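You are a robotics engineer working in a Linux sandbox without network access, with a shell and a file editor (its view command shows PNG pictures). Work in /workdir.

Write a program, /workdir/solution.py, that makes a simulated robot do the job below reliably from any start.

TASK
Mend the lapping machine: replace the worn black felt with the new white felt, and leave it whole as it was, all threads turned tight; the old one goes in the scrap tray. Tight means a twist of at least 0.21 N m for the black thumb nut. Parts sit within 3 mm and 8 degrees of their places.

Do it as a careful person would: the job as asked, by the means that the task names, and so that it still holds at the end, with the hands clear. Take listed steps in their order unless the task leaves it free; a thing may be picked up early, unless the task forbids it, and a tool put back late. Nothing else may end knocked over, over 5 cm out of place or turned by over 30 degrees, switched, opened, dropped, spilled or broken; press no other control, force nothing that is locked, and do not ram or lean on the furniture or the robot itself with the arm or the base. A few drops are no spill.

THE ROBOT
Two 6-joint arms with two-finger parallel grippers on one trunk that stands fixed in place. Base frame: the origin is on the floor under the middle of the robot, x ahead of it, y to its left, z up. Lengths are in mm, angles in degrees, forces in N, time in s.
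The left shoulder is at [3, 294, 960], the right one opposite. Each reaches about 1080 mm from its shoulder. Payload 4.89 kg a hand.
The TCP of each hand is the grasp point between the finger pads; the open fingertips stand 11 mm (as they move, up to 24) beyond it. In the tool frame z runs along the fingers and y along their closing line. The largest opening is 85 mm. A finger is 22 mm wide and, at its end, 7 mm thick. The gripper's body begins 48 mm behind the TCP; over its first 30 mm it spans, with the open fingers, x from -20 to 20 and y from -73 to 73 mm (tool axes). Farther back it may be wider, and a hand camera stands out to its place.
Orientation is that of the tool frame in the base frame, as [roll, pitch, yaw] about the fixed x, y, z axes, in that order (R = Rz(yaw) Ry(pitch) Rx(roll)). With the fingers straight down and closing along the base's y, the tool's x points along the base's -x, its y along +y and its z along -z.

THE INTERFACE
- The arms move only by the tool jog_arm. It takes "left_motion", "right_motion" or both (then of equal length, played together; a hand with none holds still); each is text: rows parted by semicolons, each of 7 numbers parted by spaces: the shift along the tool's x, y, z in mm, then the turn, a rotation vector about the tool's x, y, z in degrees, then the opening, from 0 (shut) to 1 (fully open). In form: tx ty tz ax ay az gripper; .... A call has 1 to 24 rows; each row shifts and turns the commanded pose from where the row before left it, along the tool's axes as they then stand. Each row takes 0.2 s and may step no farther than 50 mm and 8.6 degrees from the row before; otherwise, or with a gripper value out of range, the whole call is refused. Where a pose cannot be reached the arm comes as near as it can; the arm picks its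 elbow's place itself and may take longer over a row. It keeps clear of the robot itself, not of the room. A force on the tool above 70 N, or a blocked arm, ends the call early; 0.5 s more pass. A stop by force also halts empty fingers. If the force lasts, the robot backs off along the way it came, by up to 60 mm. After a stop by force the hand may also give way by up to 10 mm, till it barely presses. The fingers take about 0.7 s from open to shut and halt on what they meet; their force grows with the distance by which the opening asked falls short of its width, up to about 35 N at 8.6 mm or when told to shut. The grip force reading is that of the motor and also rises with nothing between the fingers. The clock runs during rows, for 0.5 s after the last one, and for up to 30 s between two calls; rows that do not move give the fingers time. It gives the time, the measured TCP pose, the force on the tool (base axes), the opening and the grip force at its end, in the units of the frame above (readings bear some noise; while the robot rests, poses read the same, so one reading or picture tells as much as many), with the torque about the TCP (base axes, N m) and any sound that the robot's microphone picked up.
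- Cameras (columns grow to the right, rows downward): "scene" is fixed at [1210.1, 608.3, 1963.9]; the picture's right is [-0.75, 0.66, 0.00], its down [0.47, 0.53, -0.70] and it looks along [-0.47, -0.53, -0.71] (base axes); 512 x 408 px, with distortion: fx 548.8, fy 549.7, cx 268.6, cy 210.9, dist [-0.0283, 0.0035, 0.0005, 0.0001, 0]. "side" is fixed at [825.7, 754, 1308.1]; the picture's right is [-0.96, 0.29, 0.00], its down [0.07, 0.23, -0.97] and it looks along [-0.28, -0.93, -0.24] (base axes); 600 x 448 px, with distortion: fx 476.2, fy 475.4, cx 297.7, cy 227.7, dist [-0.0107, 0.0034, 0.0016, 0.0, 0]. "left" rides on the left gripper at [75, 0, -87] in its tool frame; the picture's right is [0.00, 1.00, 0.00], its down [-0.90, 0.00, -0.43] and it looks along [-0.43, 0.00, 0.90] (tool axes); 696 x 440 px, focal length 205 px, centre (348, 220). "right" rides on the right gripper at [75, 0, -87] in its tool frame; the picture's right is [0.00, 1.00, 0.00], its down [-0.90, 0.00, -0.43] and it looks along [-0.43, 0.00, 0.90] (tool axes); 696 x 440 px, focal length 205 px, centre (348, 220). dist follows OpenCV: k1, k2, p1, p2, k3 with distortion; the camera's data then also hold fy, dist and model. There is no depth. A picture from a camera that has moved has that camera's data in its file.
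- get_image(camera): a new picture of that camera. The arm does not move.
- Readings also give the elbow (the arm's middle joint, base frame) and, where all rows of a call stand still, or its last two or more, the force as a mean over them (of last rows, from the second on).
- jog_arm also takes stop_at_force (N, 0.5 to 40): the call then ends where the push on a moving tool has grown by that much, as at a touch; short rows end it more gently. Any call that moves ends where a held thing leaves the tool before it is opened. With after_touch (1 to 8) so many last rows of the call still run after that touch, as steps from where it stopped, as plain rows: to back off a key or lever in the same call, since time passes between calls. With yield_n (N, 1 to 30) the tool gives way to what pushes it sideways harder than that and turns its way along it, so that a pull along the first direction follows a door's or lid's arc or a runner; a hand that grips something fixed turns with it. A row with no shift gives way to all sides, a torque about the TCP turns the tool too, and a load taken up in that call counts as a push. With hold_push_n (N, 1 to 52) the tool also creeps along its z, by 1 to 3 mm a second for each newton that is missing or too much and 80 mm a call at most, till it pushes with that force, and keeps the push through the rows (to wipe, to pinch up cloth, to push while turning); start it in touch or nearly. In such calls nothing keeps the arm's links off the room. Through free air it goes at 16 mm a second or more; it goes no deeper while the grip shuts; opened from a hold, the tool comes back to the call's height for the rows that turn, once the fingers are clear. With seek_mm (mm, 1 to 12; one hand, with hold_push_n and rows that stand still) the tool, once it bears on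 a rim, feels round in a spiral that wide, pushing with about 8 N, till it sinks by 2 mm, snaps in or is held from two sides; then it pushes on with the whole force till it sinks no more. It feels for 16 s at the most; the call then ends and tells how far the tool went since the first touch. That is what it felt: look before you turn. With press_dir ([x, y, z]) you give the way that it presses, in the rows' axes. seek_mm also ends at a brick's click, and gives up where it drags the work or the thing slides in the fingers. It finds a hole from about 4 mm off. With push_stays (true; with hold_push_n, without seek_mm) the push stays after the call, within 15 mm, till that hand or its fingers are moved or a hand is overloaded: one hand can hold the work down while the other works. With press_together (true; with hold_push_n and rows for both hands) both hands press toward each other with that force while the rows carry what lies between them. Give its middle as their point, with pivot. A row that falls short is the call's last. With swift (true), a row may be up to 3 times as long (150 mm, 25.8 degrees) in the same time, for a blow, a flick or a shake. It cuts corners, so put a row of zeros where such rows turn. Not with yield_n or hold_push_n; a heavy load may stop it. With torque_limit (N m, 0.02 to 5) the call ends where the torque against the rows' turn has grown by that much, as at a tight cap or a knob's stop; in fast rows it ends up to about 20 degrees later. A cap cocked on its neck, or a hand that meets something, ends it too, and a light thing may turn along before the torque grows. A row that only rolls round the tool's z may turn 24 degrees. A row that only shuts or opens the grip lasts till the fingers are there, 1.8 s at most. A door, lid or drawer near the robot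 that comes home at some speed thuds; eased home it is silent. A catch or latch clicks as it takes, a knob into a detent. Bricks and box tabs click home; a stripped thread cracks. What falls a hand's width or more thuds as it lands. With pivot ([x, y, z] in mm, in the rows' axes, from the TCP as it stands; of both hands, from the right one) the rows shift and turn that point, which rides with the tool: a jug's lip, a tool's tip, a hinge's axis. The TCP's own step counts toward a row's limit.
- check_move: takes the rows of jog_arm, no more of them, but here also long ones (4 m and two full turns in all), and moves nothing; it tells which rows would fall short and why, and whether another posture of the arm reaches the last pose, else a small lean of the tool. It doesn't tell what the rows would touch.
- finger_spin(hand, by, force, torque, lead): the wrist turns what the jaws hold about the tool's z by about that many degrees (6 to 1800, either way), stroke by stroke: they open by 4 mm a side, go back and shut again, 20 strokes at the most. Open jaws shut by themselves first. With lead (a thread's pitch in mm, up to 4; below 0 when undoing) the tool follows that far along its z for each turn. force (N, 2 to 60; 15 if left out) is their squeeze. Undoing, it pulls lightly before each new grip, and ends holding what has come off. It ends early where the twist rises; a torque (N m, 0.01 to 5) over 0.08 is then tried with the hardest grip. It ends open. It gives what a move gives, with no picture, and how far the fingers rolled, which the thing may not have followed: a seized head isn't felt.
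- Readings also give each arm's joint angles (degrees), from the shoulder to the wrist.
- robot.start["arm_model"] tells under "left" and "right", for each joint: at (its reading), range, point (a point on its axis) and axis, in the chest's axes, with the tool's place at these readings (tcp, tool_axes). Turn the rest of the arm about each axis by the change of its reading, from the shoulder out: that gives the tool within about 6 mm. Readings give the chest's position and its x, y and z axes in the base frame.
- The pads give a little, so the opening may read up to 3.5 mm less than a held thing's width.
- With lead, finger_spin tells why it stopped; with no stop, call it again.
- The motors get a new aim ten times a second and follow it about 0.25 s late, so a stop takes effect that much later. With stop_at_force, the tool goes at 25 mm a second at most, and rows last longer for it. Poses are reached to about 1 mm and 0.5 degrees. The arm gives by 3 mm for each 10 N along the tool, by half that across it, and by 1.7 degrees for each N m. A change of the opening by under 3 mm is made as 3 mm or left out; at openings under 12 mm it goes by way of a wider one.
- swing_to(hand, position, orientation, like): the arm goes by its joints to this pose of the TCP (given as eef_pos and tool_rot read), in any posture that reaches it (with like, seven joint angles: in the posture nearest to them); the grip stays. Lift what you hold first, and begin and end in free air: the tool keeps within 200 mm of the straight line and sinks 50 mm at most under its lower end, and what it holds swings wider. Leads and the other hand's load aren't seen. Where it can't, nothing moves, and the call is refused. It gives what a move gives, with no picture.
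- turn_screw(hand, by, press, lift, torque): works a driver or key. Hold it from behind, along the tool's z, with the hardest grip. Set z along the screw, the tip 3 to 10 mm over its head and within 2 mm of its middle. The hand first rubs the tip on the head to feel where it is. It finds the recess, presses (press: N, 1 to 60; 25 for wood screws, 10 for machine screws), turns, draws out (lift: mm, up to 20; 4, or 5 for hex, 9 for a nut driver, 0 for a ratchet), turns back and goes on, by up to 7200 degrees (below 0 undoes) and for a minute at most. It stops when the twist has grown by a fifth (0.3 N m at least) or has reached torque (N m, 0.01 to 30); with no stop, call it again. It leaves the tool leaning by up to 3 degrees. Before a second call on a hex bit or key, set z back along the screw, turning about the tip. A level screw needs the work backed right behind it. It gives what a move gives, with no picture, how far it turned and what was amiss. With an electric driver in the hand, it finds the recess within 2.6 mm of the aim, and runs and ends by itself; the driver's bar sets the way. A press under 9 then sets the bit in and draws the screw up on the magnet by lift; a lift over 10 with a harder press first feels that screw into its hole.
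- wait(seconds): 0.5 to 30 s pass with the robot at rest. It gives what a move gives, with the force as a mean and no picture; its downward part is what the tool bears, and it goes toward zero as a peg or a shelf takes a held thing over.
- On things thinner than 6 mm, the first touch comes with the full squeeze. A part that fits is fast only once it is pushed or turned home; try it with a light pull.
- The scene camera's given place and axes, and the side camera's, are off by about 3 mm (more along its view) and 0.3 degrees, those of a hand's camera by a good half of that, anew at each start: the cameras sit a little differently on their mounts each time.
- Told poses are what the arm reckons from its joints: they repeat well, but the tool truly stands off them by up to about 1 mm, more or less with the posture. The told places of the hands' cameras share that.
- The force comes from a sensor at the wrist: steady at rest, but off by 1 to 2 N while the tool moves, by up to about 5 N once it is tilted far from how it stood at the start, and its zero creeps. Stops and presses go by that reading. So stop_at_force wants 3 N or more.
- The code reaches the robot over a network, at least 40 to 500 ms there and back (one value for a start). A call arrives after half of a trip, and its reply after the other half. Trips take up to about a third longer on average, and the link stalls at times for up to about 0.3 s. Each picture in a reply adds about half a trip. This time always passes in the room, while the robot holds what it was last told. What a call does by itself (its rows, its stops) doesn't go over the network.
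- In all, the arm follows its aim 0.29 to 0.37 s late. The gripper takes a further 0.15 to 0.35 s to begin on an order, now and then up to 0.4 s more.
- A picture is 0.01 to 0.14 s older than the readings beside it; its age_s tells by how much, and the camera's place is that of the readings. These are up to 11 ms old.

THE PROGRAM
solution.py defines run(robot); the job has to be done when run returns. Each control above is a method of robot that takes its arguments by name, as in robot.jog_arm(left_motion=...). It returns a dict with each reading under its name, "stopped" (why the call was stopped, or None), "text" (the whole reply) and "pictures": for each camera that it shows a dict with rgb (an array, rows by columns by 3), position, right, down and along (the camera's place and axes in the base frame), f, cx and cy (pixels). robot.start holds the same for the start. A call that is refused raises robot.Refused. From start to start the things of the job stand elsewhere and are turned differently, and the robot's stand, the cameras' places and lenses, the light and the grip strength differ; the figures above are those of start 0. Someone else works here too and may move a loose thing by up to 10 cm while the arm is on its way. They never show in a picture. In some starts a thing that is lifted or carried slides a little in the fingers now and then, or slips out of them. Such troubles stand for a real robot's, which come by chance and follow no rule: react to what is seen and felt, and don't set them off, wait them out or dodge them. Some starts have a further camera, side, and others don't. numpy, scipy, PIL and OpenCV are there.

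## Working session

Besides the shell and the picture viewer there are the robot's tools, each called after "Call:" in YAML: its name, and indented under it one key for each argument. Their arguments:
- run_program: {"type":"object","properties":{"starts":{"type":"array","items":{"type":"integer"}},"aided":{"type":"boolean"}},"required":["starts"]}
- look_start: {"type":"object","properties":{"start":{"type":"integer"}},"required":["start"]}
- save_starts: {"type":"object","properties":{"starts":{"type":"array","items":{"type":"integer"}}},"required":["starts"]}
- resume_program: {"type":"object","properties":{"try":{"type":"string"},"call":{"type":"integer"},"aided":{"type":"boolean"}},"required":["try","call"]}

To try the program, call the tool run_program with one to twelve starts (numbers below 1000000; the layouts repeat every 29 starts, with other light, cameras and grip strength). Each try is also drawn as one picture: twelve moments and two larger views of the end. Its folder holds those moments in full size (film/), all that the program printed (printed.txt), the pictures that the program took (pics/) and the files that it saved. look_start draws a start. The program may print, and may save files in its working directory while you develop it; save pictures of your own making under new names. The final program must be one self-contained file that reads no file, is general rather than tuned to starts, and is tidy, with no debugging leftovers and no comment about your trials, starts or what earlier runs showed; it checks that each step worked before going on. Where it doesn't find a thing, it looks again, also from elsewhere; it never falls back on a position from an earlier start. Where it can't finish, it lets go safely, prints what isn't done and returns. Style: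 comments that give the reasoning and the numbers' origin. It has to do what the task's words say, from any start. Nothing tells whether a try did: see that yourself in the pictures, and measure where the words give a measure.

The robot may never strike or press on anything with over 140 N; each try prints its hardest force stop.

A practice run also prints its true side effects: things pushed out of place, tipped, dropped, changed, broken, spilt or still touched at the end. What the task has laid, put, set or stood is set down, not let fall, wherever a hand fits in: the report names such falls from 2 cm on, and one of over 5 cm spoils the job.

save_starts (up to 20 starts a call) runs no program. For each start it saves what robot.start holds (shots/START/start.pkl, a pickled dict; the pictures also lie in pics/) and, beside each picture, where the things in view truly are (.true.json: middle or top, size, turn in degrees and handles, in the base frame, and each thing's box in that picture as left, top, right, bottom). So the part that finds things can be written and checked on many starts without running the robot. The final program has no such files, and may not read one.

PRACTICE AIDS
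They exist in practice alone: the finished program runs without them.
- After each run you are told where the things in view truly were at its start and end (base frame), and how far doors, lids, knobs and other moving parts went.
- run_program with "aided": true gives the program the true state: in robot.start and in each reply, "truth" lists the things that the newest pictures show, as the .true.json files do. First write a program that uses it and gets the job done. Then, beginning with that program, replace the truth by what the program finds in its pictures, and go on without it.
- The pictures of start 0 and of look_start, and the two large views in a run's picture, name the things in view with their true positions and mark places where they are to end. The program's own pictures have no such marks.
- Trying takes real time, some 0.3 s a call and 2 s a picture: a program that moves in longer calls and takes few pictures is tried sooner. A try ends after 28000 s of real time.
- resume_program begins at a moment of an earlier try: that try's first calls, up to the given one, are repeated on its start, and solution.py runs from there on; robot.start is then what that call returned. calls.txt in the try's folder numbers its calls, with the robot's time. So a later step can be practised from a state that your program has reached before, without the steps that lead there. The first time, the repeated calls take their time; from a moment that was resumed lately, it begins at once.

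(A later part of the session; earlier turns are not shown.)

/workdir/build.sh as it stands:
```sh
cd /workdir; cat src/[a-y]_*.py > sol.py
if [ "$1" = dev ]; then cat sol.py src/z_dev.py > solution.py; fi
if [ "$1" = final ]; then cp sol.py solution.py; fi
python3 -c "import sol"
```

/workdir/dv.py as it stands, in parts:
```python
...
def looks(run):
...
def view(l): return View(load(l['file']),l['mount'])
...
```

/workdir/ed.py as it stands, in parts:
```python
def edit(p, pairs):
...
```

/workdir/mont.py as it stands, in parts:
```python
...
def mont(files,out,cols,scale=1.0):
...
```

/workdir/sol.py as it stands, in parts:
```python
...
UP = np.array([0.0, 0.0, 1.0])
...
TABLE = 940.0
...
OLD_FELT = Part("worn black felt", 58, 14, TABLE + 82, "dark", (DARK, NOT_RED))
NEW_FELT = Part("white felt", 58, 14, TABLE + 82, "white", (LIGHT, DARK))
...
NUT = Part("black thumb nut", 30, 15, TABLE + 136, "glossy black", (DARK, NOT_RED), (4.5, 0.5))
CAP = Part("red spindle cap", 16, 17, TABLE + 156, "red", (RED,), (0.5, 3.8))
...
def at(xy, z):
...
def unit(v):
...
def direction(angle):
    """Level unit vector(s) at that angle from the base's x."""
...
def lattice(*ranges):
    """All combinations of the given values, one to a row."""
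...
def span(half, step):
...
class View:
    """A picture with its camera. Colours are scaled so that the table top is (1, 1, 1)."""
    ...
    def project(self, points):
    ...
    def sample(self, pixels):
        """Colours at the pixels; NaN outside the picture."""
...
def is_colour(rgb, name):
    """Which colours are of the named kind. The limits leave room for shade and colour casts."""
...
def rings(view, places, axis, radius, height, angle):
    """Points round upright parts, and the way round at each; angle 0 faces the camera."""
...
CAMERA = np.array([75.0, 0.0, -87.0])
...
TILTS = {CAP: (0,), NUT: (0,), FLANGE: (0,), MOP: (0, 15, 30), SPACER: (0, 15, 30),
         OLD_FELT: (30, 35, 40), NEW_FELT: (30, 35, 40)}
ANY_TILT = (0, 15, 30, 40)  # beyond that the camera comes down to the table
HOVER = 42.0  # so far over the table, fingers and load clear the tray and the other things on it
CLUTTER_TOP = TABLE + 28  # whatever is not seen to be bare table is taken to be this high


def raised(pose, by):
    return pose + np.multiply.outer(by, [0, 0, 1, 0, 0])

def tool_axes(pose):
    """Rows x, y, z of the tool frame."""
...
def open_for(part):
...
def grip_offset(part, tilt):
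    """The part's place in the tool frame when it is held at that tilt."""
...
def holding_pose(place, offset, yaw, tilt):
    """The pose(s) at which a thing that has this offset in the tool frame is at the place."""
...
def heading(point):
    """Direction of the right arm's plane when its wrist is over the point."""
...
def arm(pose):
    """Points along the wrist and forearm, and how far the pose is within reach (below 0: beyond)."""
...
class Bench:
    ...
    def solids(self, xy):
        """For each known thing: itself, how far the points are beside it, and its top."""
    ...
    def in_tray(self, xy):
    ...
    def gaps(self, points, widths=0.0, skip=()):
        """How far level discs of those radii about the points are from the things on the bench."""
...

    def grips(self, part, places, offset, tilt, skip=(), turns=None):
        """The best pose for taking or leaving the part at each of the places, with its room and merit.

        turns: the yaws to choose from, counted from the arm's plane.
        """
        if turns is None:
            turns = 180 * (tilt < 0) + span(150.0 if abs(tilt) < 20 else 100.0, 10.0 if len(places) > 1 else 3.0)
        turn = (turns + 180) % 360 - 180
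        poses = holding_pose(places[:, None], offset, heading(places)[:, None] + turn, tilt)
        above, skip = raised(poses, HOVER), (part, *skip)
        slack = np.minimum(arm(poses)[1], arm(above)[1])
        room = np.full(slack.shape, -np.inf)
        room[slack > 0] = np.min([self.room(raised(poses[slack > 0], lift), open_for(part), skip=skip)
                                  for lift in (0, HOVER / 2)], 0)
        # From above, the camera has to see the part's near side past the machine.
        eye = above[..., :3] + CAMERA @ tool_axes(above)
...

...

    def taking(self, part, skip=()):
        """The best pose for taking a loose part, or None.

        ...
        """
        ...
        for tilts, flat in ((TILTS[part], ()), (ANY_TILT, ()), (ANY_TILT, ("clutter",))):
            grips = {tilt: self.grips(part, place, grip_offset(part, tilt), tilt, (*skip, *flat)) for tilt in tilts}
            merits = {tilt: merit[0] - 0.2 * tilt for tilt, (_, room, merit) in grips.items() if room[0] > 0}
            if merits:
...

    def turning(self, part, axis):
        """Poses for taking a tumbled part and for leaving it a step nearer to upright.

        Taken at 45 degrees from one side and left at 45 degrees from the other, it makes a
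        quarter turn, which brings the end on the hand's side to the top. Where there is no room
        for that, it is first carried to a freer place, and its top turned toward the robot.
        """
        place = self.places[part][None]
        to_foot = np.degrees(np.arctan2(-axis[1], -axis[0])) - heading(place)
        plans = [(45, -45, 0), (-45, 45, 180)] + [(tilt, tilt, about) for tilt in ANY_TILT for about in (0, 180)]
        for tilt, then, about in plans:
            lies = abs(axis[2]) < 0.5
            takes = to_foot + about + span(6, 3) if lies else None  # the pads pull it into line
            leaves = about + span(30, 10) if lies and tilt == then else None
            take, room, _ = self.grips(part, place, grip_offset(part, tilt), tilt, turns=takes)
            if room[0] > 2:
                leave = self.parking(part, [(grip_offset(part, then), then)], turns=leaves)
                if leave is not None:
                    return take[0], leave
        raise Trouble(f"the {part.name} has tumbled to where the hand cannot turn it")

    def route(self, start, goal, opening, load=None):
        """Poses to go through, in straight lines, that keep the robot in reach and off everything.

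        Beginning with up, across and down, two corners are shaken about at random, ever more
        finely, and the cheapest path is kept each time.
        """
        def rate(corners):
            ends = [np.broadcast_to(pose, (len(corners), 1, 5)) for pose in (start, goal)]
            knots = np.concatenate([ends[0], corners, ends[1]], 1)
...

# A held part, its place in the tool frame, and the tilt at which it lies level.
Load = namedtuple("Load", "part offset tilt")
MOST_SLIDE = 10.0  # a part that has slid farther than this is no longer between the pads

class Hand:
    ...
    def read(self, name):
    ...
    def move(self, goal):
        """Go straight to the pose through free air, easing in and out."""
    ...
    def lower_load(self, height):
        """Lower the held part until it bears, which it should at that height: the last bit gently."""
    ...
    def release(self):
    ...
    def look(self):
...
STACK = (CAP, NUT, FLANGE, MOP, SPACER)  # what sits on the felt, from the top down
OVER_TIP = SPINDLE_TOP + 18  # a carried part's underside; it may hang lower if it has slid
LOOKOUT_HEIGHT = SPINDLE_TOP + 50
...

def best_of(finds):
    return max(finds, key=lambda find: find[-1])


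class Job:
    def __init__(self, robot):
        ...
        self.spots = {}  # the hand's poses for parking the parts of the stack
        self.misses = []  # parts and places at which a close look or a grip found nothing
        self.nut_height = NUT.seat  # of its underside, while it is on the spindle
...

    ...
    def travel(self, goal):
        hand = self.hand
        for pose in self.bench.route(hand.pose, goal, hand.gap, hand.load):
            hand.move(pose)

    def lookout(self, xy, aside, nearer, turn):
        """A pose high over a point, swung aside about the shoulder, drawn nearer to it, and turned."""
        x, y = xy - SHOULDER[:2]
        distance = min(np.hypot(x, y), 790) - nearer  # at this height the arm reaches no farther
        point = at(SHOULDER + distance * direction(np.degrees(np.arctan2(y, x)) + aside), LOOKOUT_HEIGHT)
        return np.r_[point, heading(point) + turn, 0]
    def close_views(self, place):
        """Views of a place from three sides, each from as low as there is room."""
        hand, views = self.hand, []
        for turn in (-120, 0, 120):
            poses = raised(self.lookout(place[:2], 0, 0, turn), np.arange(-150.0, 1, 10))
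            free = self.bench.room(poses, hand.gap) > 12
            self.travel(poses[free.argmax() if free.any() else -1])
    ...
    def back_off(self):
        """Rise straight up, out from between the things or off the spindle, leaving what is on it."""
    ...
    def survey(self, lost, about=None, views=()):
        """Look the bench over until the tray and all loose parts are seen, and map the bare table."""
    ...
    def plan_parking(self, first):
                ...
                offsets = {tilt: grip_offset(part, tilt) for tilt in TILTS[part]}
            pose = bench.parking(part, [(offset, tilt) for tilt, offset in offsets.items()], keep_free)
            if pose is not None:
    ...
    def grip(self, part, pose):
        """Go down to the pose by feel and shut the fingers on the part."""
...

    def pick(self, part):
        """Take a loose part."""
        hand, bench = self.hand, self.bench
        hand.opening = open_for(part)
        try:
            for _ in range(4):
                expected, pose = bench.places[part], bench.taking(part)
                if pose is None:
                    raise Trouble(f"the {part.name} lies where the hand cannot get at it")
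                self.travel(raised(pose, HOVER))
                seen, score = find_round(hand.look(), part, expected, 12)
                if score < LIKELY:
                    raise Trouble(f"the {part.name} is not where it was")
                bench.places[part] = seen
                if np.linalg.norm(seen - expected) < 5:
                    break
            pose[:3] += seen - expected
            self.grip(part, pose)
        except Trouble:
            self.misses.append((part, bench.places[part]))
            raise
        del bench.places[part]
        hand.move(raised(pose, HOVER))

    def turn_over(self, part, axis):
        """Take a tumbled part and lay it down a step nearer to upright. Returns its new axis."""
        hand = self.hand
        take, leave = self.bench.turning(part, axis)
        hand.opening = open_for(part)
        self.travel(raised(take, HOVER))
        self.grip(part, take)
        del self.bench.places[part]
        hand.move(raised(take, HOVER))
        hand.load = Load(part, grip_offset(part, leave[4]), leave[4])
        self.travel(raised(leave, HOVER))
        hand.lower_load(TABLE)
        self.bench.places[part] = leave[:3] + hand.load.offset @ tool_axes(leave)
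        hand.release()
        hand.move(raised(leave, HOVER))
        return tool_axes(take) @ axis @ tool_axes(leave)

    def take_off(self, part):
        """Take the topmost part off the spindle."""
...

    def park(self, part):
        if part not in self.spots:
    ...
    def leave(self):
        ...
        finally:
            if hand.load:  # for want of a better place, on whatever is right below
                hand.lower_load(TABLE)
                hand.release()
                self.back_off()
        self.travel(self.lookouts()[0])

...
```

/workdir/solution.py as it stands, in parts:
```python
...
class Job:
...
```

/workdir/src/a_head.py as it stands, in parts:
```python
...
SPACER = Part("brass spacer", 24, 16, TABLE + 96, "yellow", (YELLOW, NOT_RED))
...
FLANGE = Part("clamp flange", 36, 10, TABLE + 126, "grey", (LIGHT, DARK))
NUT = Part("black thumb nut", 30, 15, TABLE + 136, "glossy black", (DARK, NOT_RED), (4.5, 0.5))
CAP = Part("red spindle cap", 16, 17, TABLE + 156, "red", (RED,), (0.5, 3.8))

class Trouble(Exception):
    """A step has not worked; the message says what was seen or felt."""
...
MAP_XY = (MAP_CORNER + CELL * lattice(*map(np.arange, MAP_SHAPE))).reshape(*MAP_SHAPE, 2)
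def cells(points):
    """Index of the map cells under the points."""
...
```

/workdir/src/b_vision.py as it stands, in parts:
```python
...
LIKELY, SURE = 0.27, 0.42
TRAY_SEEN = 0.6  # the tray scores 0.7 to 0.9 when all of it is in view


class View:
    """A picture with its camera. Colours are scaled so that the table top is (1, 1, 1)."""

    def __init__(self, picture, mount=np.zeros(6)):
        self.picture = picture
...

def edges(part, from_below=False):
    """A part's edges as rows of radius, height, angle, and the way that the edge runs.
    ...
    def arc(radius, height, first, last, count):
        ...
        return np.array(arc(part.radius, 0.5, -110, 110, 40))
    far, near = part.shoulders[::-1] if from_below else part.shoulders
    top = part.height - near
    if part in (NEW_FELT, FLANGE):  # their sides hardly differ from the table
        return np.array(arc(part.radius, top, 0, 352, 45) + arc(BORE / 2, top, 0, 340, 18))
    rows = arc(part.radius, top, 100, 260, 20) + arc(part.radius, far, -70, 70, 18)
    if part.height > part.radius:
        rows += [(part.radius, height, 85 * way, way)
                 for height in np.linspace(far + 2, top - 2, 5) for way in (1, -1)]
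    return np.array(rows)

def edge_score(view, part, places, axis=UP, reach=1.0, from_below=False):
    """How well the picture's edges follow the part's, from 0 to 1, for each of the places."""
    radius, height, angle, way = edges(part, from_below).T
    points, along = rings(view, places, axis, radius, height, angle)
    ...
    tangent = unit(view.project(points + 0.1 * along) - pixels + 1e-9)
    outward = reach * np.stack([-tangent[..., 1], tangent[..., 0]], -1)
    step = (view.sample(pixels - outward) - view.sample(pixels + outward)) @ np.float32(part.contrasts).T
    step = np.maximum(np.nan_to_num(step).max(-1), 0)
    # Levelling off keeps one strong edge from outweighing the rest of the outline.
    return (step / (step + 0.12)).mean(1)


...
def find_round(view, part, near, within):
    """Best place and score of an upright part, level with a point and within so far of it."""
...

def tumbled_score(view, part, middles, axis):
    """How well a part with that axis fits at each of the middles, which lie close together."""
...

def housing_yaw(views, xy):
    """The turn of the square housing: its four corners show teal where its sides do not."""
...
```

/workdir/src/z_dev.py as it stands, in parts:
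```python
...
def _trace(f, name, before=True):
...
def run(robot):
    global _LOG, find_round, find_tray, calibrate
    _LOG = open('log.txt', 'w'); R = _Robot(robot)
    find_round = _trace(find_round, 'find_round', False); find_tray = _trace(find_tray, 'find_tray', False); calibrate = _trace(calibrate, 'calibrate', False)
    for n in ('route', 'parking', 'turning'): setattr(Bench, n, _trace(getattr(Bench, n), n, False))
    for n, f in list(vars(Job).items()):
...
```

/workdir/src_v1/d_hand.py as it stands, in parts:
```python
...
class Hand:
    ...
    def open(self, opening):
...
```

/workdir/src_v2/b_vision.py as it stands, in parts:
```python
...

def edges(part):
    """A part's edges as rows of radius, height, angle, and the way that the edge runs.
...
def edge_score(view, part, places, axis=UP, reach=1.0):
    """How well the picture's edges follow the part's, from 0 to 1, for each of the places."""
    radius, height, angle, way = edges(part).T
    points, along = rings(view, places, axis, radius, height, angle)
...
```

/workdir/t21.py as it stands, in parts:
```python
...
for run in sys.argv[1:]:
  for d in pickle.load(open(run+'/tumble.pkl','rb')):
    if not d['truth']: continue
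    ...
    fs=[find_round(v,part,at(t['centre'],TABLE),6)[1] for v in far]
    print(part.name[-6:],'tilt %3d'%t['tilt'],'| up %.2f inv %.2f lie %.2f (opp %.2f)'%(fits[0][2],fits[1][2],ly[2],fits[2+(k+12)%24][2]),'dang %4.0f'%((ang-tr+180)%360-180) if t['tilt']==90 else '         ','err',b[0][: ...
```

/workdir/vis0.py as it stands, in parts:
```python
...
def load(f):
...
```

```bash
cd /workdir && cat > t22.py <<'EOF'
import pickle,sys,cv2,numpy as np,time
from sol import *
np.set_printoptions(precision=2,suppress=True)
P={p.name:p for p in STACK+(OLD_FELT,NEW_FELT)}
PROF={CAP:[(8,0),(8,13.2),(5.5,17)],NUT:[(9,0),(15,4.5),(15,15)]}
K=float(sys.argv[1])
def outline_score(view,part,middles,axis):
    radius,height=np.array(PROF.get(part,[(part.radius,0),(part.radius,part.height)])).T
    m=middles.mean(0)
    ang=np.arange(0.,360,10)
    pts=rings(view,m[None],axis,np.repeat(radius,36),np.repeat(height-part.height/2,36),np.tile(ang,len(radius)))[0][0]
    hull=cv2.convexHull(np.float32(view.project(pts)-view.project(m)))[:,0]
    hull=np.vstack([hull,hull[:1]]); s=np.r_[0,np.cumsum(np.linalg.norm(np.diff(hull,axis=0),axis=1))]
    u=np.linspace(0,s[-1],61)
    o=np.column_stack([np.interp(u,s,hull[:,i]) for i in (0,1)])
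    t=unit(np.diff(o,axis=0)); o=(o[1:]+o[:-1])/2
    out=np.column_stack([t[:,1],-t[:,0]])
    px=view.project(middles)[:,None]+o
    step=(view.sample(px-out)-view.sample(px+out))@np.float32(part.contrasts).T
    step=np.maximum(np.nan_to_num(step).max(-1),0)
    share=is_colour(view.sample(px-0.3*o),part.colour).mean(1)
    return (step/(step+K)).mean(1)*np.minimum(2*share,1)
def find_posture(views, part, near):
    fits = []
    for axis in (UP, -UP, *direction(np.arange(0.0, 360, 15))):
        place, rest = near, part.rest(axis)
        for half, step in ((12, 1.5), (1.5, 0.3)):
            places = place + lattice(span(half, step), span(half, step), [0])
            scores = np.mean([outline_score(view, part, places + rest * UP, axis) for view in views], 0)
            place = places[scores.argmax()]
        fits.append((place, axis, scores.max()))
    return fits
for run in sys.argv[2:]:
  for d in pickle.load(open(run+'/tumble.pkl','rb')):
    if not d['truth']: continue
    part=P[d['part']]; t=d['truth']; views=[View(p,d['mount']) for p in d['close']]
    t0=time.time(); fits=find_posture(views,part,at(t['centre'],TABLE)+[3.3,-2.2,0]); b=best_of(fits)
    ly=best_of(fits[2:]); k=[f is ly for f in fits[2:]].index(True)
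    ang=np.degrees(np.arctan2(ly[1][1],ly[1][0])); tr=np.degrees(np.arctan2(d['axis'][1],d['axis'][0]))
    print(part.name[-6:],'tilt %3d'%t['tilt'],'| up %.2f inv %.2f lie %.2f (opp %.2f)'%(fits[0][2],fits[1][2],ly[2],fits[2+(k+12)%24][2]),'dang %4.0f'%((ang-tr+180)%360-180) if t['tilt']==90 else '         ','err',b[0][:2]-t['centre'][:2],'%.1fs'%(time.time()-t0))
EOF
python3 t22.py 0.4 runs/021_start52 runs/021_start53
```

```text
le cap tilt   0 | up 0.29 inv 0.22 lie 0.23 (opp 0.21)           err [-0.9 -0.1] 0.5s
le cap tilt  90 | up 0.29 inv 0.29 lie 0.30 (opp 0.29) dang   -5 err [-0.6 -0.1] 0.3s
le cap tilt  90 | up 0.28 inv 0.24 lie 0.32 (opp 0.29) dang  -13 err [-0.9 -0.4] 0.3s
le cap tilt 180 | up 0.28 inv 0.30 lie 0.24 (opp 0.24)           err [-0.6 -0.7] 0.3s
mb nut tilt   0 | up 0.41 inv 0.34 lie 0.22 (opp 0.19)           err [ 0.  -0.4] 0.6s
mb nut tilt  90 | up 0.19 inv 0.18 lie 0.43 (opp 0.38) dang    5 err [-0.3 -1. ] 0.6s
mb nut tilt  90 | up 0.20 inv 0.15 lie 0.43 (opp 0.32) dang    3 err [ 0.  -0.4] 0.7s
mb nut tilt 180 | up 0.26 inv 0.48 lie 0.21 (opp 0.17)           err [ 0.  -0.4] 0.7s
spacer tilt   0 | up 0.23 inv 0.23 lie 0.15 (opp 0.15)           err [ 0.  -0.1] 0.4s
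spacer tilt  90 | up 0.20 inv 0.20 lie 0.28 (opp 0.28) dang   -2 err [ 0.  -0.1] 0.4s
spacer tilt  90 | up 0.21 inv 0.21 lie 0.28 (opp 0.28) dang    9 err [-0.3 -0.4] 0.6s
spacer tilt 180 | up 0.18 inv 0.18 lie 0.14 (opp 0.14)           err [-0.3 -0.1] 0.5s
flange tilt   0 | up 0.20 inv 0.20 lie 0.14 (opp 0.14)           err [-0.9 -0.7] 0.5s
flange tilt  90 | up 0.13 inv 0.13 lie 0.21 (opp 0.21) dang   -3 err [-0.9 -0.4] 0.7s
flange tilt  90 | up 0.13 inv 0.13 lie 0.23 (opp 0.23) dang  178 err [-0.9 -0.1] 0.7s
flange tilt 180 | up 0.20 inv 0.20 lie 0.14 (opp 0.14)           err [-1.2 -0.1] 0.6s
le cap tilt   0 | up 0.27 inv 0.21 lie 0.19 (opp 0.19)           err [ 0.3 -0.4] 0.5s
le cap tilt  90 | up 0.25 inv 0.24 lie 0.27 (opp 0.26) dang    3 err [ 0.6 -0.1] 0.5s
le cap tilt  90 | up 0.25 inv 0.22 lie 0.27 (opp 0.26) dang    6 err [ 0.9 -0.4] 0.4s
le cap tilt  90 | up 0.25 inv 0.22 lie 0.27 (opp 0.26) dang    6 err [ 0.6 -0.4] 0.4s
le cap tilt  90 | up 0.25 inv 0.22 lie 0.27 (opp 0.26) dang    6 err [ 0.  -0.4] 0.4s
mb nut tilt   0 | up 0.37 inv 0.26 lie 0.20 (opp 0.19)           err [1.2 0.2] 0.9s
mb nut tilt  90 | up 0.14 inv 0.12 lie 0.26 (opp 0.22) dang    7 err [ 1.2 -0.1] 0.8s
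spacer tilt   0 | up 0.22 inv 0.22 lie 0.16 (opp 0.16)           err [ 0.6 -0.1] 0.7s
spacer tilt  90 | up 0.17 inv 0.17 lie 0.25 (opp 0.25) dang    0 err [ 0.9 -0.1] 0.6s
spacer tilt  90 | up 0.18 inv 0.18 lie 0.25 (opp 0.25) dang   -2 err [ 0.6 -0.4] 0.6s
spacer tilt  90 | up 0.20 inv 0.20 lie 0.24 (opp 0.24) dang   -3 err [ 0.9 -0.1] 0.5s
spacer tilt  90 | up 0.20 inv 0.20 lie 0.24 (opp 0.24) dang   -3 err [ 0.6 -0.4] 0.6s
flange tilt   0 | up 0.20 inv 0.20 lie 0.12 (opp 0.12)           err [ 0.  -0.7] 0.6s
flange tilt  90 | up 0.12 inv 0.12 lie 0.23 (opp 0.23) dang   -1 err [ 0.9 -0.1] 0.7s
flange tilt  90 | up 0.12 inv 0.12 lie 0.21 (opp 0.21) dang  179 err [ 0.9 -0.4] 0.7s
```

```bash
cd /workdir && cat > t23.py <<'EOF'
import sys; sys.argv=['x','0.4']
exec(open('t22.py').read().split('for run in')[0])
D=[d for r in ('runs/021_start52','runs/021_start53') for d in pickle.load(open(r+'/tumble.pkl','rb')) if d['truth']]
for d in D: d['views']=[View(p,d['mount']) for p in d['close']]
def total(part,prof):
    PROF[part]=prof; tot=[]
    for d in D:
        if d['part']!=part.name: continue
        t=d['truth']; ax=d['axis'].copy()
        if t['tilt']==90:
            a=t['yaw']+90; ax2=direction(a); ax=ax2 if ax2@ax>0 else -ax2
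        else: ax=UP*np.sign(ax[2])
        pl=at(t['centre'],TABLE+part.rest(ax))+lattice(span(2,.25),span(2,.25),[0])
        tot.append(np.mean([outline_score(v,part,pl,ax) for v in d['views']],0).max())
    return np.mean(tot)
res=[]
for r in (7.7,8,8.3):
  for lo in (0,.5,1):
    for sh in (13.2,14,15,16):
      for rt in (5.5,6.5,7.2):
        for top in (16.5,17,17.5):
          res.append((total(CAP,[(r,lo),(r,sh),(rt,top)]),r,lo,sh,rt,top))
for x in sorted(res)[::-1][:8]: print(np.array(x)*[10,1,1,1,1,1])
print(total(CAP,[(8,0),(8,13.2),(5.5,17)]))
res=[]
for r in (14.7,15,15.3):
  for rh in (7,8,9):
    for sh in (4,5,6):
        for top in (14,14.5,15):
          res.append((total(NUT,[(rh,0),(r,sh),(r,top)]),r,rh,sh,top))
for x in sorted(res)[::-1][:5]: print(np.array(x)*[10,1,1,1,1])
EOF
python3 t23.py
python3 - <<'EOF'
import pickle,cv2,numpy as np,sys
sys.path.insert(0,'/workdir')
from sol import *
from mont import mont
ims=[]
for d in pickle.load(open('runs/021_start52/tumble.pkl','rb'))[:4]:
    for p in d['close']:
        v=View(p,d['mount']); x,y=v.project(np.array(d['truth']['centre'],float)).astype(int)
        im=p['rgb'][...,::-1][y-18:y+18,x-18:x+18]
        ims.append(cv2.resize(im,None,fx=5,fy=5,interpolation=cv2.INTER_CUBIC))
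mont(ims,'v/tumble.png',6)
EOF
```

```text
[ 3.1  7.7  1.  13.2  5.5 16.5]
[ 3.08  7.7   1.   14.    5.5  16.5 ]
[ 3.08  7.7   1.   13.2   5.5  17.  ]
[ 3.07  7.7   0.5  13.2   5.5  16.5 ]
[ 3.06  7.7   1.   14.    5.5  17.  ]
[ 3.05  7.7   0.5  14.    5.5  16.5 ]
[ 3.05  7.7   1.   13.2   6.5  16.5 ]
[ 3.04  7.7   1.   13.2   5.5  17.5 ]
0.2855040580034256
[ 4.27 15.    9.    5.   14.  ]
[ 4.27 14.7   8.    5.   14.5 ]
[ 4.27 15.    8.    5.   14.  ]
[ 4.25 14.7   9.    5.   14.  ]
[ 4.25 14.7   7.    5.   14.5 ]
```

View /workdir/v/tumble.png

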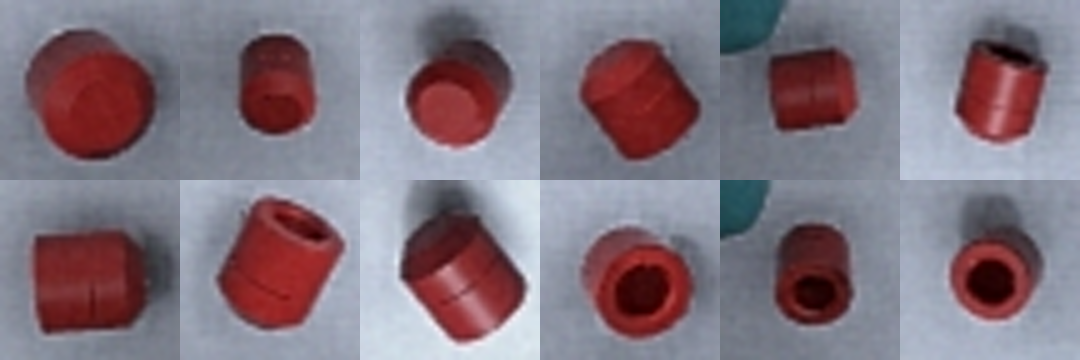

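```bash
cd /workdir && python3 - <<'EOF'
from ed import edit
import re
s=open('src/b_vision.py').read()
a=s.index('def tumbled_score'); b=s.index('def housing_yaw')
s=s[:a]+'''def outline_score(view, part, middles, axis):
    """How well the outline of a part with that axis fits at each of the middles, which lie close together."""
    foot, top = part.shoulders
    profile = np.repeat([(foot, 0), (0, foot), (0, part.height - top), (top, part.height)], 36, 0)
    middle = middles.mean(0)
    surface = rings(view, middle[None], axis, part.radius - 0.3 - profile[:, 0],  # shade eats into the rim
                    profile[:, 1] - part.height / 2, np.tile(np.arange(0.0, 360, 10), 4))[0][0]
    hull = cv2.convexHull(np.float32(view.project(surface) - view.project(middle)))[:, 0]
    hull = np.vstack([hull, hull[:1]])
    length = np.r_[0, np.linalg.norm(np.diff(hull, axis=0), axis=1).cumsum()]
    knots = np.column_stack([np.interp(np.linspace(0, length[-1], 61), length, values) for values in hull.T])
    outline, outward = (knots[1:] + knots[:-1]) / 2, unit(np.diff(knots, axis=0))[:, ::-1] * [1, -1]
    pixels = view.project(middles)[:, None] + outline
    share = is_colour(view.sample(pixels - 0.3 * outline), part.colour).mean(1)
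    # Postures differ by a pixel or two only, so here the sharpest fit has to count for more.
    return np.minimum(2 * share, 1) * edge_strength(view, part, pixels, outward, 0.4)


def find_posture(views, part, near):
    """Place, axis and score of a part near a point that may have tumbled, from views all round it."""
    axes = [UP, *direction(np.arange(90.0, 270, 10))]  # where both ends are alike, the top faces the robot
    if part.shoulders[0] != part.shoulders[1]:
        axes += [-axis for axis in axes]
    fits = []
    for axis in axes:
        place, rest = near, part.rest(axis)
        for half, step in ((12, 1.5), (1.5, 0.3)):
            places = place + lattice(span(half, step), span(half, step), [0])
            scores = np.mean([outline_score(view, part, places + rest * UP, axis) for view in views], 0)
            place = places[scores.argmax()]
        fits.append((place, axis, scores.max()))
    return best_of(fits)


'''+s[b:]
open('src/b_vision.py','w').write(s)
edit('src/b_vision.py',[
('def edges(part, from_below=False):','def edges(part):'),
('''    far, near = part.shoulders[::-1] if from_below else part.shoulders
    top = part.height - near
''','''    foot, top = part.shoulders[0], part.height - part.shoulders[1]
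'''),
('arc(part.radius, far, -70','arc(part.radius, foot, -70'),
('np.linspace(far + 2, top - 2, 5)','np.linspace(foot + 2.5, top - 2.5, 5)'),
('''def edge_score(view, part, places, axis=UP, reach=1.0, from_below=False):''','''def edge_strength(view, part, pixels, outward, level_off):
    """Mean of how much the part stands out across the pixels, from 0 to 1."""
    step = (view.sample(pixels - outward) - view.sample(pixels + outward)) @ np.float32(part.contrasts).T
    step = np.maximum(np.nan_to_num(step).max(-1), 0)
    # Levelling off keeps one strong edge from outweighing the rest of the outline.
    return (step / (step + level_off)).mean(1)


def edge_score(view, part, places, axis=UP, reach=1.0):'''),
('edges(part, from_below).T','edges(part).T'),
('''    outward = reach * np.stack([-tangent[..., 1], tangent[..., 0]], -1)
    step = (view.sample(pixels - outward) - view.sample(pixels + outward)) @ np.float32(part.contrasts).T
    step = np.maximum(np.nan_to_num(step).max(-1), 0)
    # Levelling off keeps one strong edge from outweighing the rest of the outline.
    return (step / (step + 0.12)).mean(1)
''','''    return edge_strength(view, part, pixels, reach * tangent[..., ::-1] * [-1, 1], 0.12)
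'''),
('''TRAY_SEEN = 0.6  # the tray scores 0.7 to 0.9 when all of it is in view
''','''TRAY_SEEN = 0.6  # the tray scores 0.7 to 0.9 when all of it is in view
OUTLINE_SEEN = 0.11  # a tumbled part's outline scores 0.17 to 0.5


def best_of(finds):
    return max(finds, key=lambda find: find[-1])
'''),
])
edit('src/a_head.py',[('(4.5, 0.5))','(5, 0.5))'),('(0.5, 3.8))','(0.5, 3.5))')])
s=open('src/c_plan.py').read()
a=s.index('    def grips('); b=s.index('    def taking(')
s=s[:a]+'''    def grips(self, part, places, offset, tilt, turns=None, skip=()):
        """The best pose for taking or leaving the part at each of the places, with its room and merit.

        turns: the yaws to choose from, counted from the arm's plane.
        """
        if turns is None:  # a tilted hand points away from the robot, or at most sideways
            turns = 180 * (tilt < 0) + span(150 if abs(tilt) < 20 else 100, 10 if len(places) > 1 else 3)
        turns = (np.asarray(turns) + 180) % 360 - 180
        poses = holding_pose(places[:, None], offset, heading(places)[:, None] + turns, tilt)
        above, skip = raised(poses, HOVER), (part, *skip)
        slack = np.minimum(arm(poses)[1], arm(above)[1])
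        room = np.full(slack.shape, -np.inf)
        room[slack > 0] = np.min([self.room(raised(poses[slack > 0], lift), open_for(part), skip=skip)
                                  for lift in (0, HOVER / 2)], 0)
        # From above, the camera has to see the part's near side past the machine.
        eye = above[..., :3] + CAMERA @ tool_axes(above)
        share = np.linspace(0.3, 0.7, 5)[:, None, None, None]
        hidden = (self.gaps(eye + share * (places[:, None] - eye), 0.6 * part.radius, skip) < 1).any(0)
        merit = np.minimum(room, 14) + 0.3 * np.minimum(slack, 15) - 0.02 * abs(turns) - 10 * hidden
        best = np.arange(len(places)), merit.argmax(1)
        return poses[best], room[best], merit[best]

    def spot(self, part, grips, keep_free=()):
        """The place on the bare table that best suits all the grips: the first one's pose, and the merit.

        A grip is an offset and a tilt, perhaps with its turns. keep_free: balls to stay out of.
        """
        xy = MAP_XY[::5, ::5].reshape(-1, 2)
        places = np.column_stack([xy, np.full(len(xy), TABLE)])
        edge = self.to_edge[cells(xy)] - part.radius
        apart = np.min([beside for thing, beside, _ in self.solids(xy) if thing is not part], 0)
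        for centre, radius in keep_free:
            if centre[2] - radius < TABLE + part.height:
                apart = np.minimum(apart, np.linalg.norm(xy - centre[:2], axis=1) - radius)
        apart = apart - part.radius
        # Well in from the edge, apart from other things, and no longer a carry than need be.
        worth = (0.3 * np.minimum(edge, 30) + 0.4 * np.minimum(apart, 20)
                 - 0.02 * np.linalg.norm(xy - self.spindle, axis=1))
        lean = min(abs(grip[1]) for grip in grips)
        slack = arm(raised(holding_pose(places, grip_offset(part, lean), heading(places), lean), HOVER))[1]
        fit = np.flatnonzero((edge > 4) & (apart > 5) & ~self.in_tray(xy) & (slack > -10))
        fit = fit[np.argsort(-worth[fit])[:250]]
        if not len(fit):
            return None, -np.inf
        poses, room, merit = zip(*(self.grips(part, places[fit], *grip) for grip in grips))
        merit = np.where(np.min(room, 0) > 3, np.min(merit, 0) + worth[fit] - 0.2 * lean, -np.inf)
        return poses[0][merit.argmax()], merit.max()

    def parking(self, part, offsets, keep_free):
        """A pose for leaving the part on the table, or None. offsets: one for each tilt to choose from."""
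        spots = []
        for tilt, offset in offsets.items():
            again = min(TILTS[part], key=lambda own: abs(own - tilt))  # it has to be taken up again
            grips = {tilt: offset} if again == tilt else {tilt: offset, again: grip_offset(part, again)}
            spots.append(self.spot(part, [(held, lean) for lean, held in grips.items()], keep_free))
        pose, merit = best_of(spots)
        return pose if merit > -np.inf else None

'''+s[b:]
a=s.index('    def turning('); b=s.index('    def route(')
s=s[:a]+'''    def turning(self, part, axis):
        """How to bring a tumbled part a step nearer to upright: poses to take and to leave it, and the load.

        Taken at 45 degrees from one side and left at 45 degrees from the other, it makes a quarter
        turn, which brings the end on the hand's side to the top. Where there is no room for that,
        it is first carried to where there is.
        """
        place, lies = self.places[part][None], abs(axis[2]) < 0.5
        to_foot = np.degrees(np.arctan2(-axis[1], -axis[0])) - heading(place)
        quarter_turns = [(45, -45, 0), (-45, 45, 180)]
        for tilt, then, about in quarter_turns + [(tilt, tilt, about) for tilt in ANY_TILT for about in (0, 180)]:
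            offset = grip_offset(part, tilt)
            # The pads pull a lying part into line from a few degrees off.
            take, room, _ = self.grips(part, place, offset, tilt, to_foot + about + span(6, 3) if lies else None)
            if room[0] < 3:
                continue
            if tilt == then:
                ways = [[(offset, tilt, [turn + about]), (grip_offset(part, 45), 45, [turn])]
                        for turn in span(75, 25)]
            else:
                up, up_then = (tool_axes(np.array([0, 0, 0, 0, lean])) @ UP for lean in (tilt, then))
                offset = offset + part.rest(axis) * up - (part.height / 2 if lies else part.radius) * up_then
                ways = [[(offset, then), (grip_offset(part, 0), 0)]]
            leave, merit = best_of(self.spot(part, grips) for grips in ways)
            if merit > -np.inf:
                return take[0], leave, Load(part, offset, then)
        raise Trouble(f"the {part.name} has tumbled to where the hand cannot turn it")

'''+s[b:]
open('src/c_plan.py','w').write(s)
edit('src/c_plan.py',[
('''grip_offset(part, tilt), tilt, (*skip, *flat)) for tilt in tilts}''','''grip_offset(part, tilt), tilt, skip=(*skip, *flat))
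                     for tilt in tilts}'''),
('''CLUTTER_TOP = TABLE + 28  # whatever is not seen to be bare table is taken to be this high
''','''CLUTTER_TOP = TABLE + 28  # whatever is not seen to be bare table is taken to be this high

# A held part, its place in the tool frame, and the tilt at which it lies level.
Load = namedtuple("Load", "part offset tilt")
''')])
edit('src/d_hand.py',[('''# A held part, its place in the tool frame, and the tilt at which it lies level.
Load = namedtuple("Load", "part offset tilt")
''','')])
s=open('src/e_job.py').read()
a=s.index('    def pick('); b=s.index('    def take_off(')
s=s[:a]+'''    def pick(self, part):
        """Take a loose part that stands upright."""
        hand, bench = self.hand, self.bench
        hand.opening = open_for(part)
        for _ in range(4):
            expected, pose = bench.places[part], bench.taking(part)
            if pose is None:
                raise Trouble(f"the {part.name} lies where the hand cannot get at it")
            self.travel(raised(pose, HOVER))
            seen, score = find_round(hand.look(), part, expected, 12)
            if score < LIKELY:
                raise Trouble(f"the {part.name} is not where it was")
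            bench.places[part] = seen
            if np.linalg.norm(seen - expected) < 5:
                break
        pose[:3] += seen - expected
        self.grip(part, pose)
        del bench.places[part]
        hand.move(raised(pose, HOVER))

    def stand_up(self, part):
        """Look how a loose part lies, and if it has tumbled, turn it till it is upright."""
        hand, bench = self.hand, self.bench
        for _ in range(7):
            near = bench.places[part]
            bench.places[part], axis, score = find_posture(self.close_views(near), part, near)
            if score < OUTLINE_SEEN:
                raise Trouble(f"the {part.name} is not where it seemed to be")
            if axis[2] > 0.5:
                return
            take, leave, load = bench.turning(part, axis)
            hand.opening = open_for(part)
            self.travel(raised(take, HOVER))
            self.grip(part, take)
            del bench.places[part]
            try:
                hand.move(raised(take, HOVER))
                hand.load = load
                self.travel(raised(leave, HOVER))
            finally:  # held like this, it is of no use for anything else
                self.let_go()
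        raise Trouble(f"the {part.name} does not stay upright")

'''+s[b:]
open('src/e_job.py','w').write(s)
edit('src/e_job.py',[
('''def best_of(finds):
    return max(finds, key=lambda find: find[-1])


''',''),
('''OVER_TIP =''','''TUMBLERS = (CAP, NUT, FLANGE, SPACER)  # thick enough to stay on their sides when they have fallen
OVER_TIP ='''),
('''bench.parking(part, [(offset, tilt) for tilt, offset in offsets.items()], keep_free)''','''bench.parking(part, offsets, keep_free)'''),
('''        hand, views = self.hand, []
        for turn in (-120, 0, 120):
''','''        hand, views = self.hand, []
        hand.opening = 85.0
        for turn in (-120, 0, 120):
'''),
('''    def park(self, part):''','''    def let_go(self):
        """Leave the load, if there is one, on whatever is right below it."""
        hand = self.hand
        if hand.load:
            hand.lower_load(TABLE)
            self.bench.places[hand.load.part] = at(hand.pose[:3] + hand.load.offset @ hand.axes, TABLE)
            hand.release()
            self.back_off()

    def park(self, part):'''),
('''            if hand.load:  # for want of a better place, on whatever is right below
                hand.lower_load(TABLE)
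                hand.release()
                self.back_off()
''','''            self.let_go()
'''),
('''        hand = self.hand
        self.back_off()
        if not hand.load:
            hand.opening = 85.0  # the camera sees more between wide fingers
            self.mounted.discard(part)
        # Something may have been put down here; the survey shows what is still bare.
        self.bench.bare &= np.linalg.norm(MAP_XY - hand.pose[:2], axis=-1) > 50
        self.survey(None if hand.load else part, about=hand.pose[:2])
''','''        hand, bench = self.hand, self.bench
        self.back_off()
        # Something may have been put down here; the survey shows what is still bare.
        bench.bare &= np.linalg.norm(MAP_XY - hand.pose[:2], axis=-1) > 50
        if hand.load:
            return self.survey(None, about=hand.pose[:2])
        hand.opening = 85.0  # the camera sees more between wide fingers
        self.mounted.discard(part)
        if part in bench.places:
            self.misses.append((part, bench.places[part]))
        self.survey(part, about=hand.pose[:2])
        if part in TUMBLERS and part not in self.mounted:
            self.stand_up(part)
'''),
('''# parts and places at which a close look or a grip found nothing''','''# parts, and places where they were taken to be when something went wrong'''),
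])
edit('src/z_dev.py',[("global _LOG, find_round,","global _LOG, find_posture, find_round,"),("    for n in ('route'","    find_posture = _trace(find_posture, 'find_posture', False)\n    for n in ('route'")])
EOF
sh build.sh dev
cat > t21.py <<'EOF'
import pickle,sys,cv2,numpy as np,time
import sol
from sol import *
np.set_printoptions(precision=2,suppress=True)
P={p.name:p for p in STACK+(OLD_FELT,NEW_FELT)}
sol.best_of=lambda f:f
for run in sys.argv[1:]:
  for d in pickle.load(open(run+'/tumble.pkl','rb')):
    if not d['truth']: continue
    part=P[d['part']]; t=d['truth']; views=[View(p,d['mount']) for p in d['close']]
    t0=time.time(); fits=find_posture(views,part,at(t['centre'],TABLE)+[3.3,-2.2,0]); b=best_of(fits)
    up=fits[0][2]; inv=max([f[2] for f in fits if f[1][2]<-.5]+[0]); ly=best_of(f for f in fits if abs(f[1][2])<.5)
    opp=max([f[2] for f in fits if f[1]@ly[1]<-.7]+[0])
    ang=np.degrees(np.arctan2(ly[1][1],ly[1][0]))
    ok=abs(np.degrees(np.arccos(b[1][2]))-t['tilt'])<20 or (part in (SPACER,FLANGE) and t['tilt']>170 and b[1][2]>.5)
    print(part.name[-6:],'tilt %3d'%t['tilt'],'| up %.2f inv %.2f lie %.2f (opp %.2f)'%(up,inv,ly[2],opp),'dang %4.0f'%((ang-t['yaw']+90+180)%360-180) if 70<t['tilt']<110 else '         ','err',b[0][:2]-t['centre'][:2],'' if ok else 'WRONG')
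EOF
python3 t21.py runs/021_start52 runs/021_start53 | grep "cap\|nut\|WRONG"
```

```text
le cap tilt   0 | up 0.30 inv 0.26 lie 0.25 (opp 0.23)           err [-0.9 -0.1] 
le cap tilt  90 | up 0.29 inv 0.30 lie 0.32 (opp 0.31) dang  176 err [-0.6 -0.1] 
le cap tilt  90 | up 0.29 inv 0.26 lie 0.34 (opp 0.32) dang -177 err [-0.9 -0.1] 
le cap tilt 180 | up 0.29 inv 0.31 lie 0.25 (opp 0.25)           err [-0.6 -0.4] 
mb nut tilt   0 | up 0.43 inv 0.31 lie 0.23 (opp 0.21)           err [ 0.  -0.4] 
mb nut tilt  90 | up 0.19 inv 0.18 lie 0.46 (opp 0.37) dang -180 err [-0.3 -1.3] 
mb nut tilt  90 | up 0.21 inv 0.15 lie 0.46 (opp 0.36) dang  178 err [ 0.  -0.1] 
mb nut tilt 180 | up 0.27 inv 0.49 lie 0.22 (opp 0.19)           err [ 0.  -0.4] 
le cap tilt   0 | up 0.28 inv 0.25 lie 0.22 (opp 0.21)           err [ 0.3 -0.4] 
le cap tilt  90 | up 0.26 inv 0.25 lie 0.29 (opp 0.27) dang -176 err [ 0.6 -0.1] 
le cap tilt  90 | up 0.26 inv 0.24 lie 0.30 (opp 0.29) dang -179 err [ 0.9 -0.4] 
le cap tilt  90 | up 0.26 inv 0.24 lie 0.30 (opp 0.29) dang -178 err [ 0.6 -0.4] 
le cap tilt  90 | up 0.26 inv 0.24 lie 0.30 (opp 0.29) dang -179 err [ 0.  -0.4] 
mb nut tilt   0 | up 0.39 inv 0.24 lie 0.21 (opp 0.21)           err [1.2 0.2] 
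mb nut tilt  90 | up 0.15 inv 0.13 lie 0.28 (opp 0.24) dang  178 err [1.2 0.2] 
```

```bash
cd /workdir && cat > exp_tumble2.py <<'EOF'

_pick, _fp, _data, _lie = Job.pick, find_posture, [], [False]
_drops = {CAP: 2, NUT: 2, SPACER: 1, FLANGE: 1}
_job = [None]
def find_posture(views, part, near):
    place, axis, score = _fp(views, part, near)
    self = _job[0]
    t = [t for l in self.robot.looks[-3:] for t in (l["truth"] or []) if t["name"] == part.name and "centre" in t]
    pic = lambda v: {k: (np.asarray(x, np.uint8) if k == "rgb" else x) for k, x in v.picture.items()}
    _data.append(dict(part=part.name, truth=t and t[-1], mount=self.hand.mount, close=[pic(v) for v in views]))
    _pickle.dump(_data, open("tumble.pkl", "wb"))
    seen = np.degrees(np.arccos(axis[2]))
    if t:
        off = np.linalg.norm(place[:2] - t[-1]["centre"][:2])
        print("  %s seen %.0f true %s off %.0f sc %.2f%s" % (part.name[-4:], seen, t[-1].get("tilt"), off, score, " (flipping)" * _lie[0]))
    return place, -axis if _lie[0] else axis, score
def _dropping_pick(self, part):
    _job[0] = self
    hand, bench = self.hand, self.bench
    if not _drops.get(part):
        return _pick(self, part)
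    _drops[part] -= 1
    rnd = np.random.default_rng(int(hand.read("eef_pos").sum() * 100))
    if part in (CAP, NUT) and _drops[part]:
        _lie[0] = True
        try: self.stand_up(part)
        finally: _lie[0] = False
        raise Trouble("INJECTED flip")
    take, leave, load = bench.turning(part, -UP)
    hand.opening = open_for(part)
    self.travel(raised(take, HOVER)); self.grip(part, take); del bench.places[part]
    hand.move(raised(take, HOVER)); hand.load = load
    self.travel(raised(leave, HOVER))
    leave[4] *= rnd.uniform(0.2, 1)
    hand.move(raised(leave, rnd.uniform(25, HOVER)))
    hand.release()
    raise Trouble("INJECTED drop")
Job.pick = _dropping_pick
_rec = Job.recover
def _recover(self, part):
    _job[0] = self
    return _rec(self, part)
Job.recover = _recover
EOF
sh build.sh dev; cat exp_tumble2.py >> solution.py
```

```text
(no output)
```

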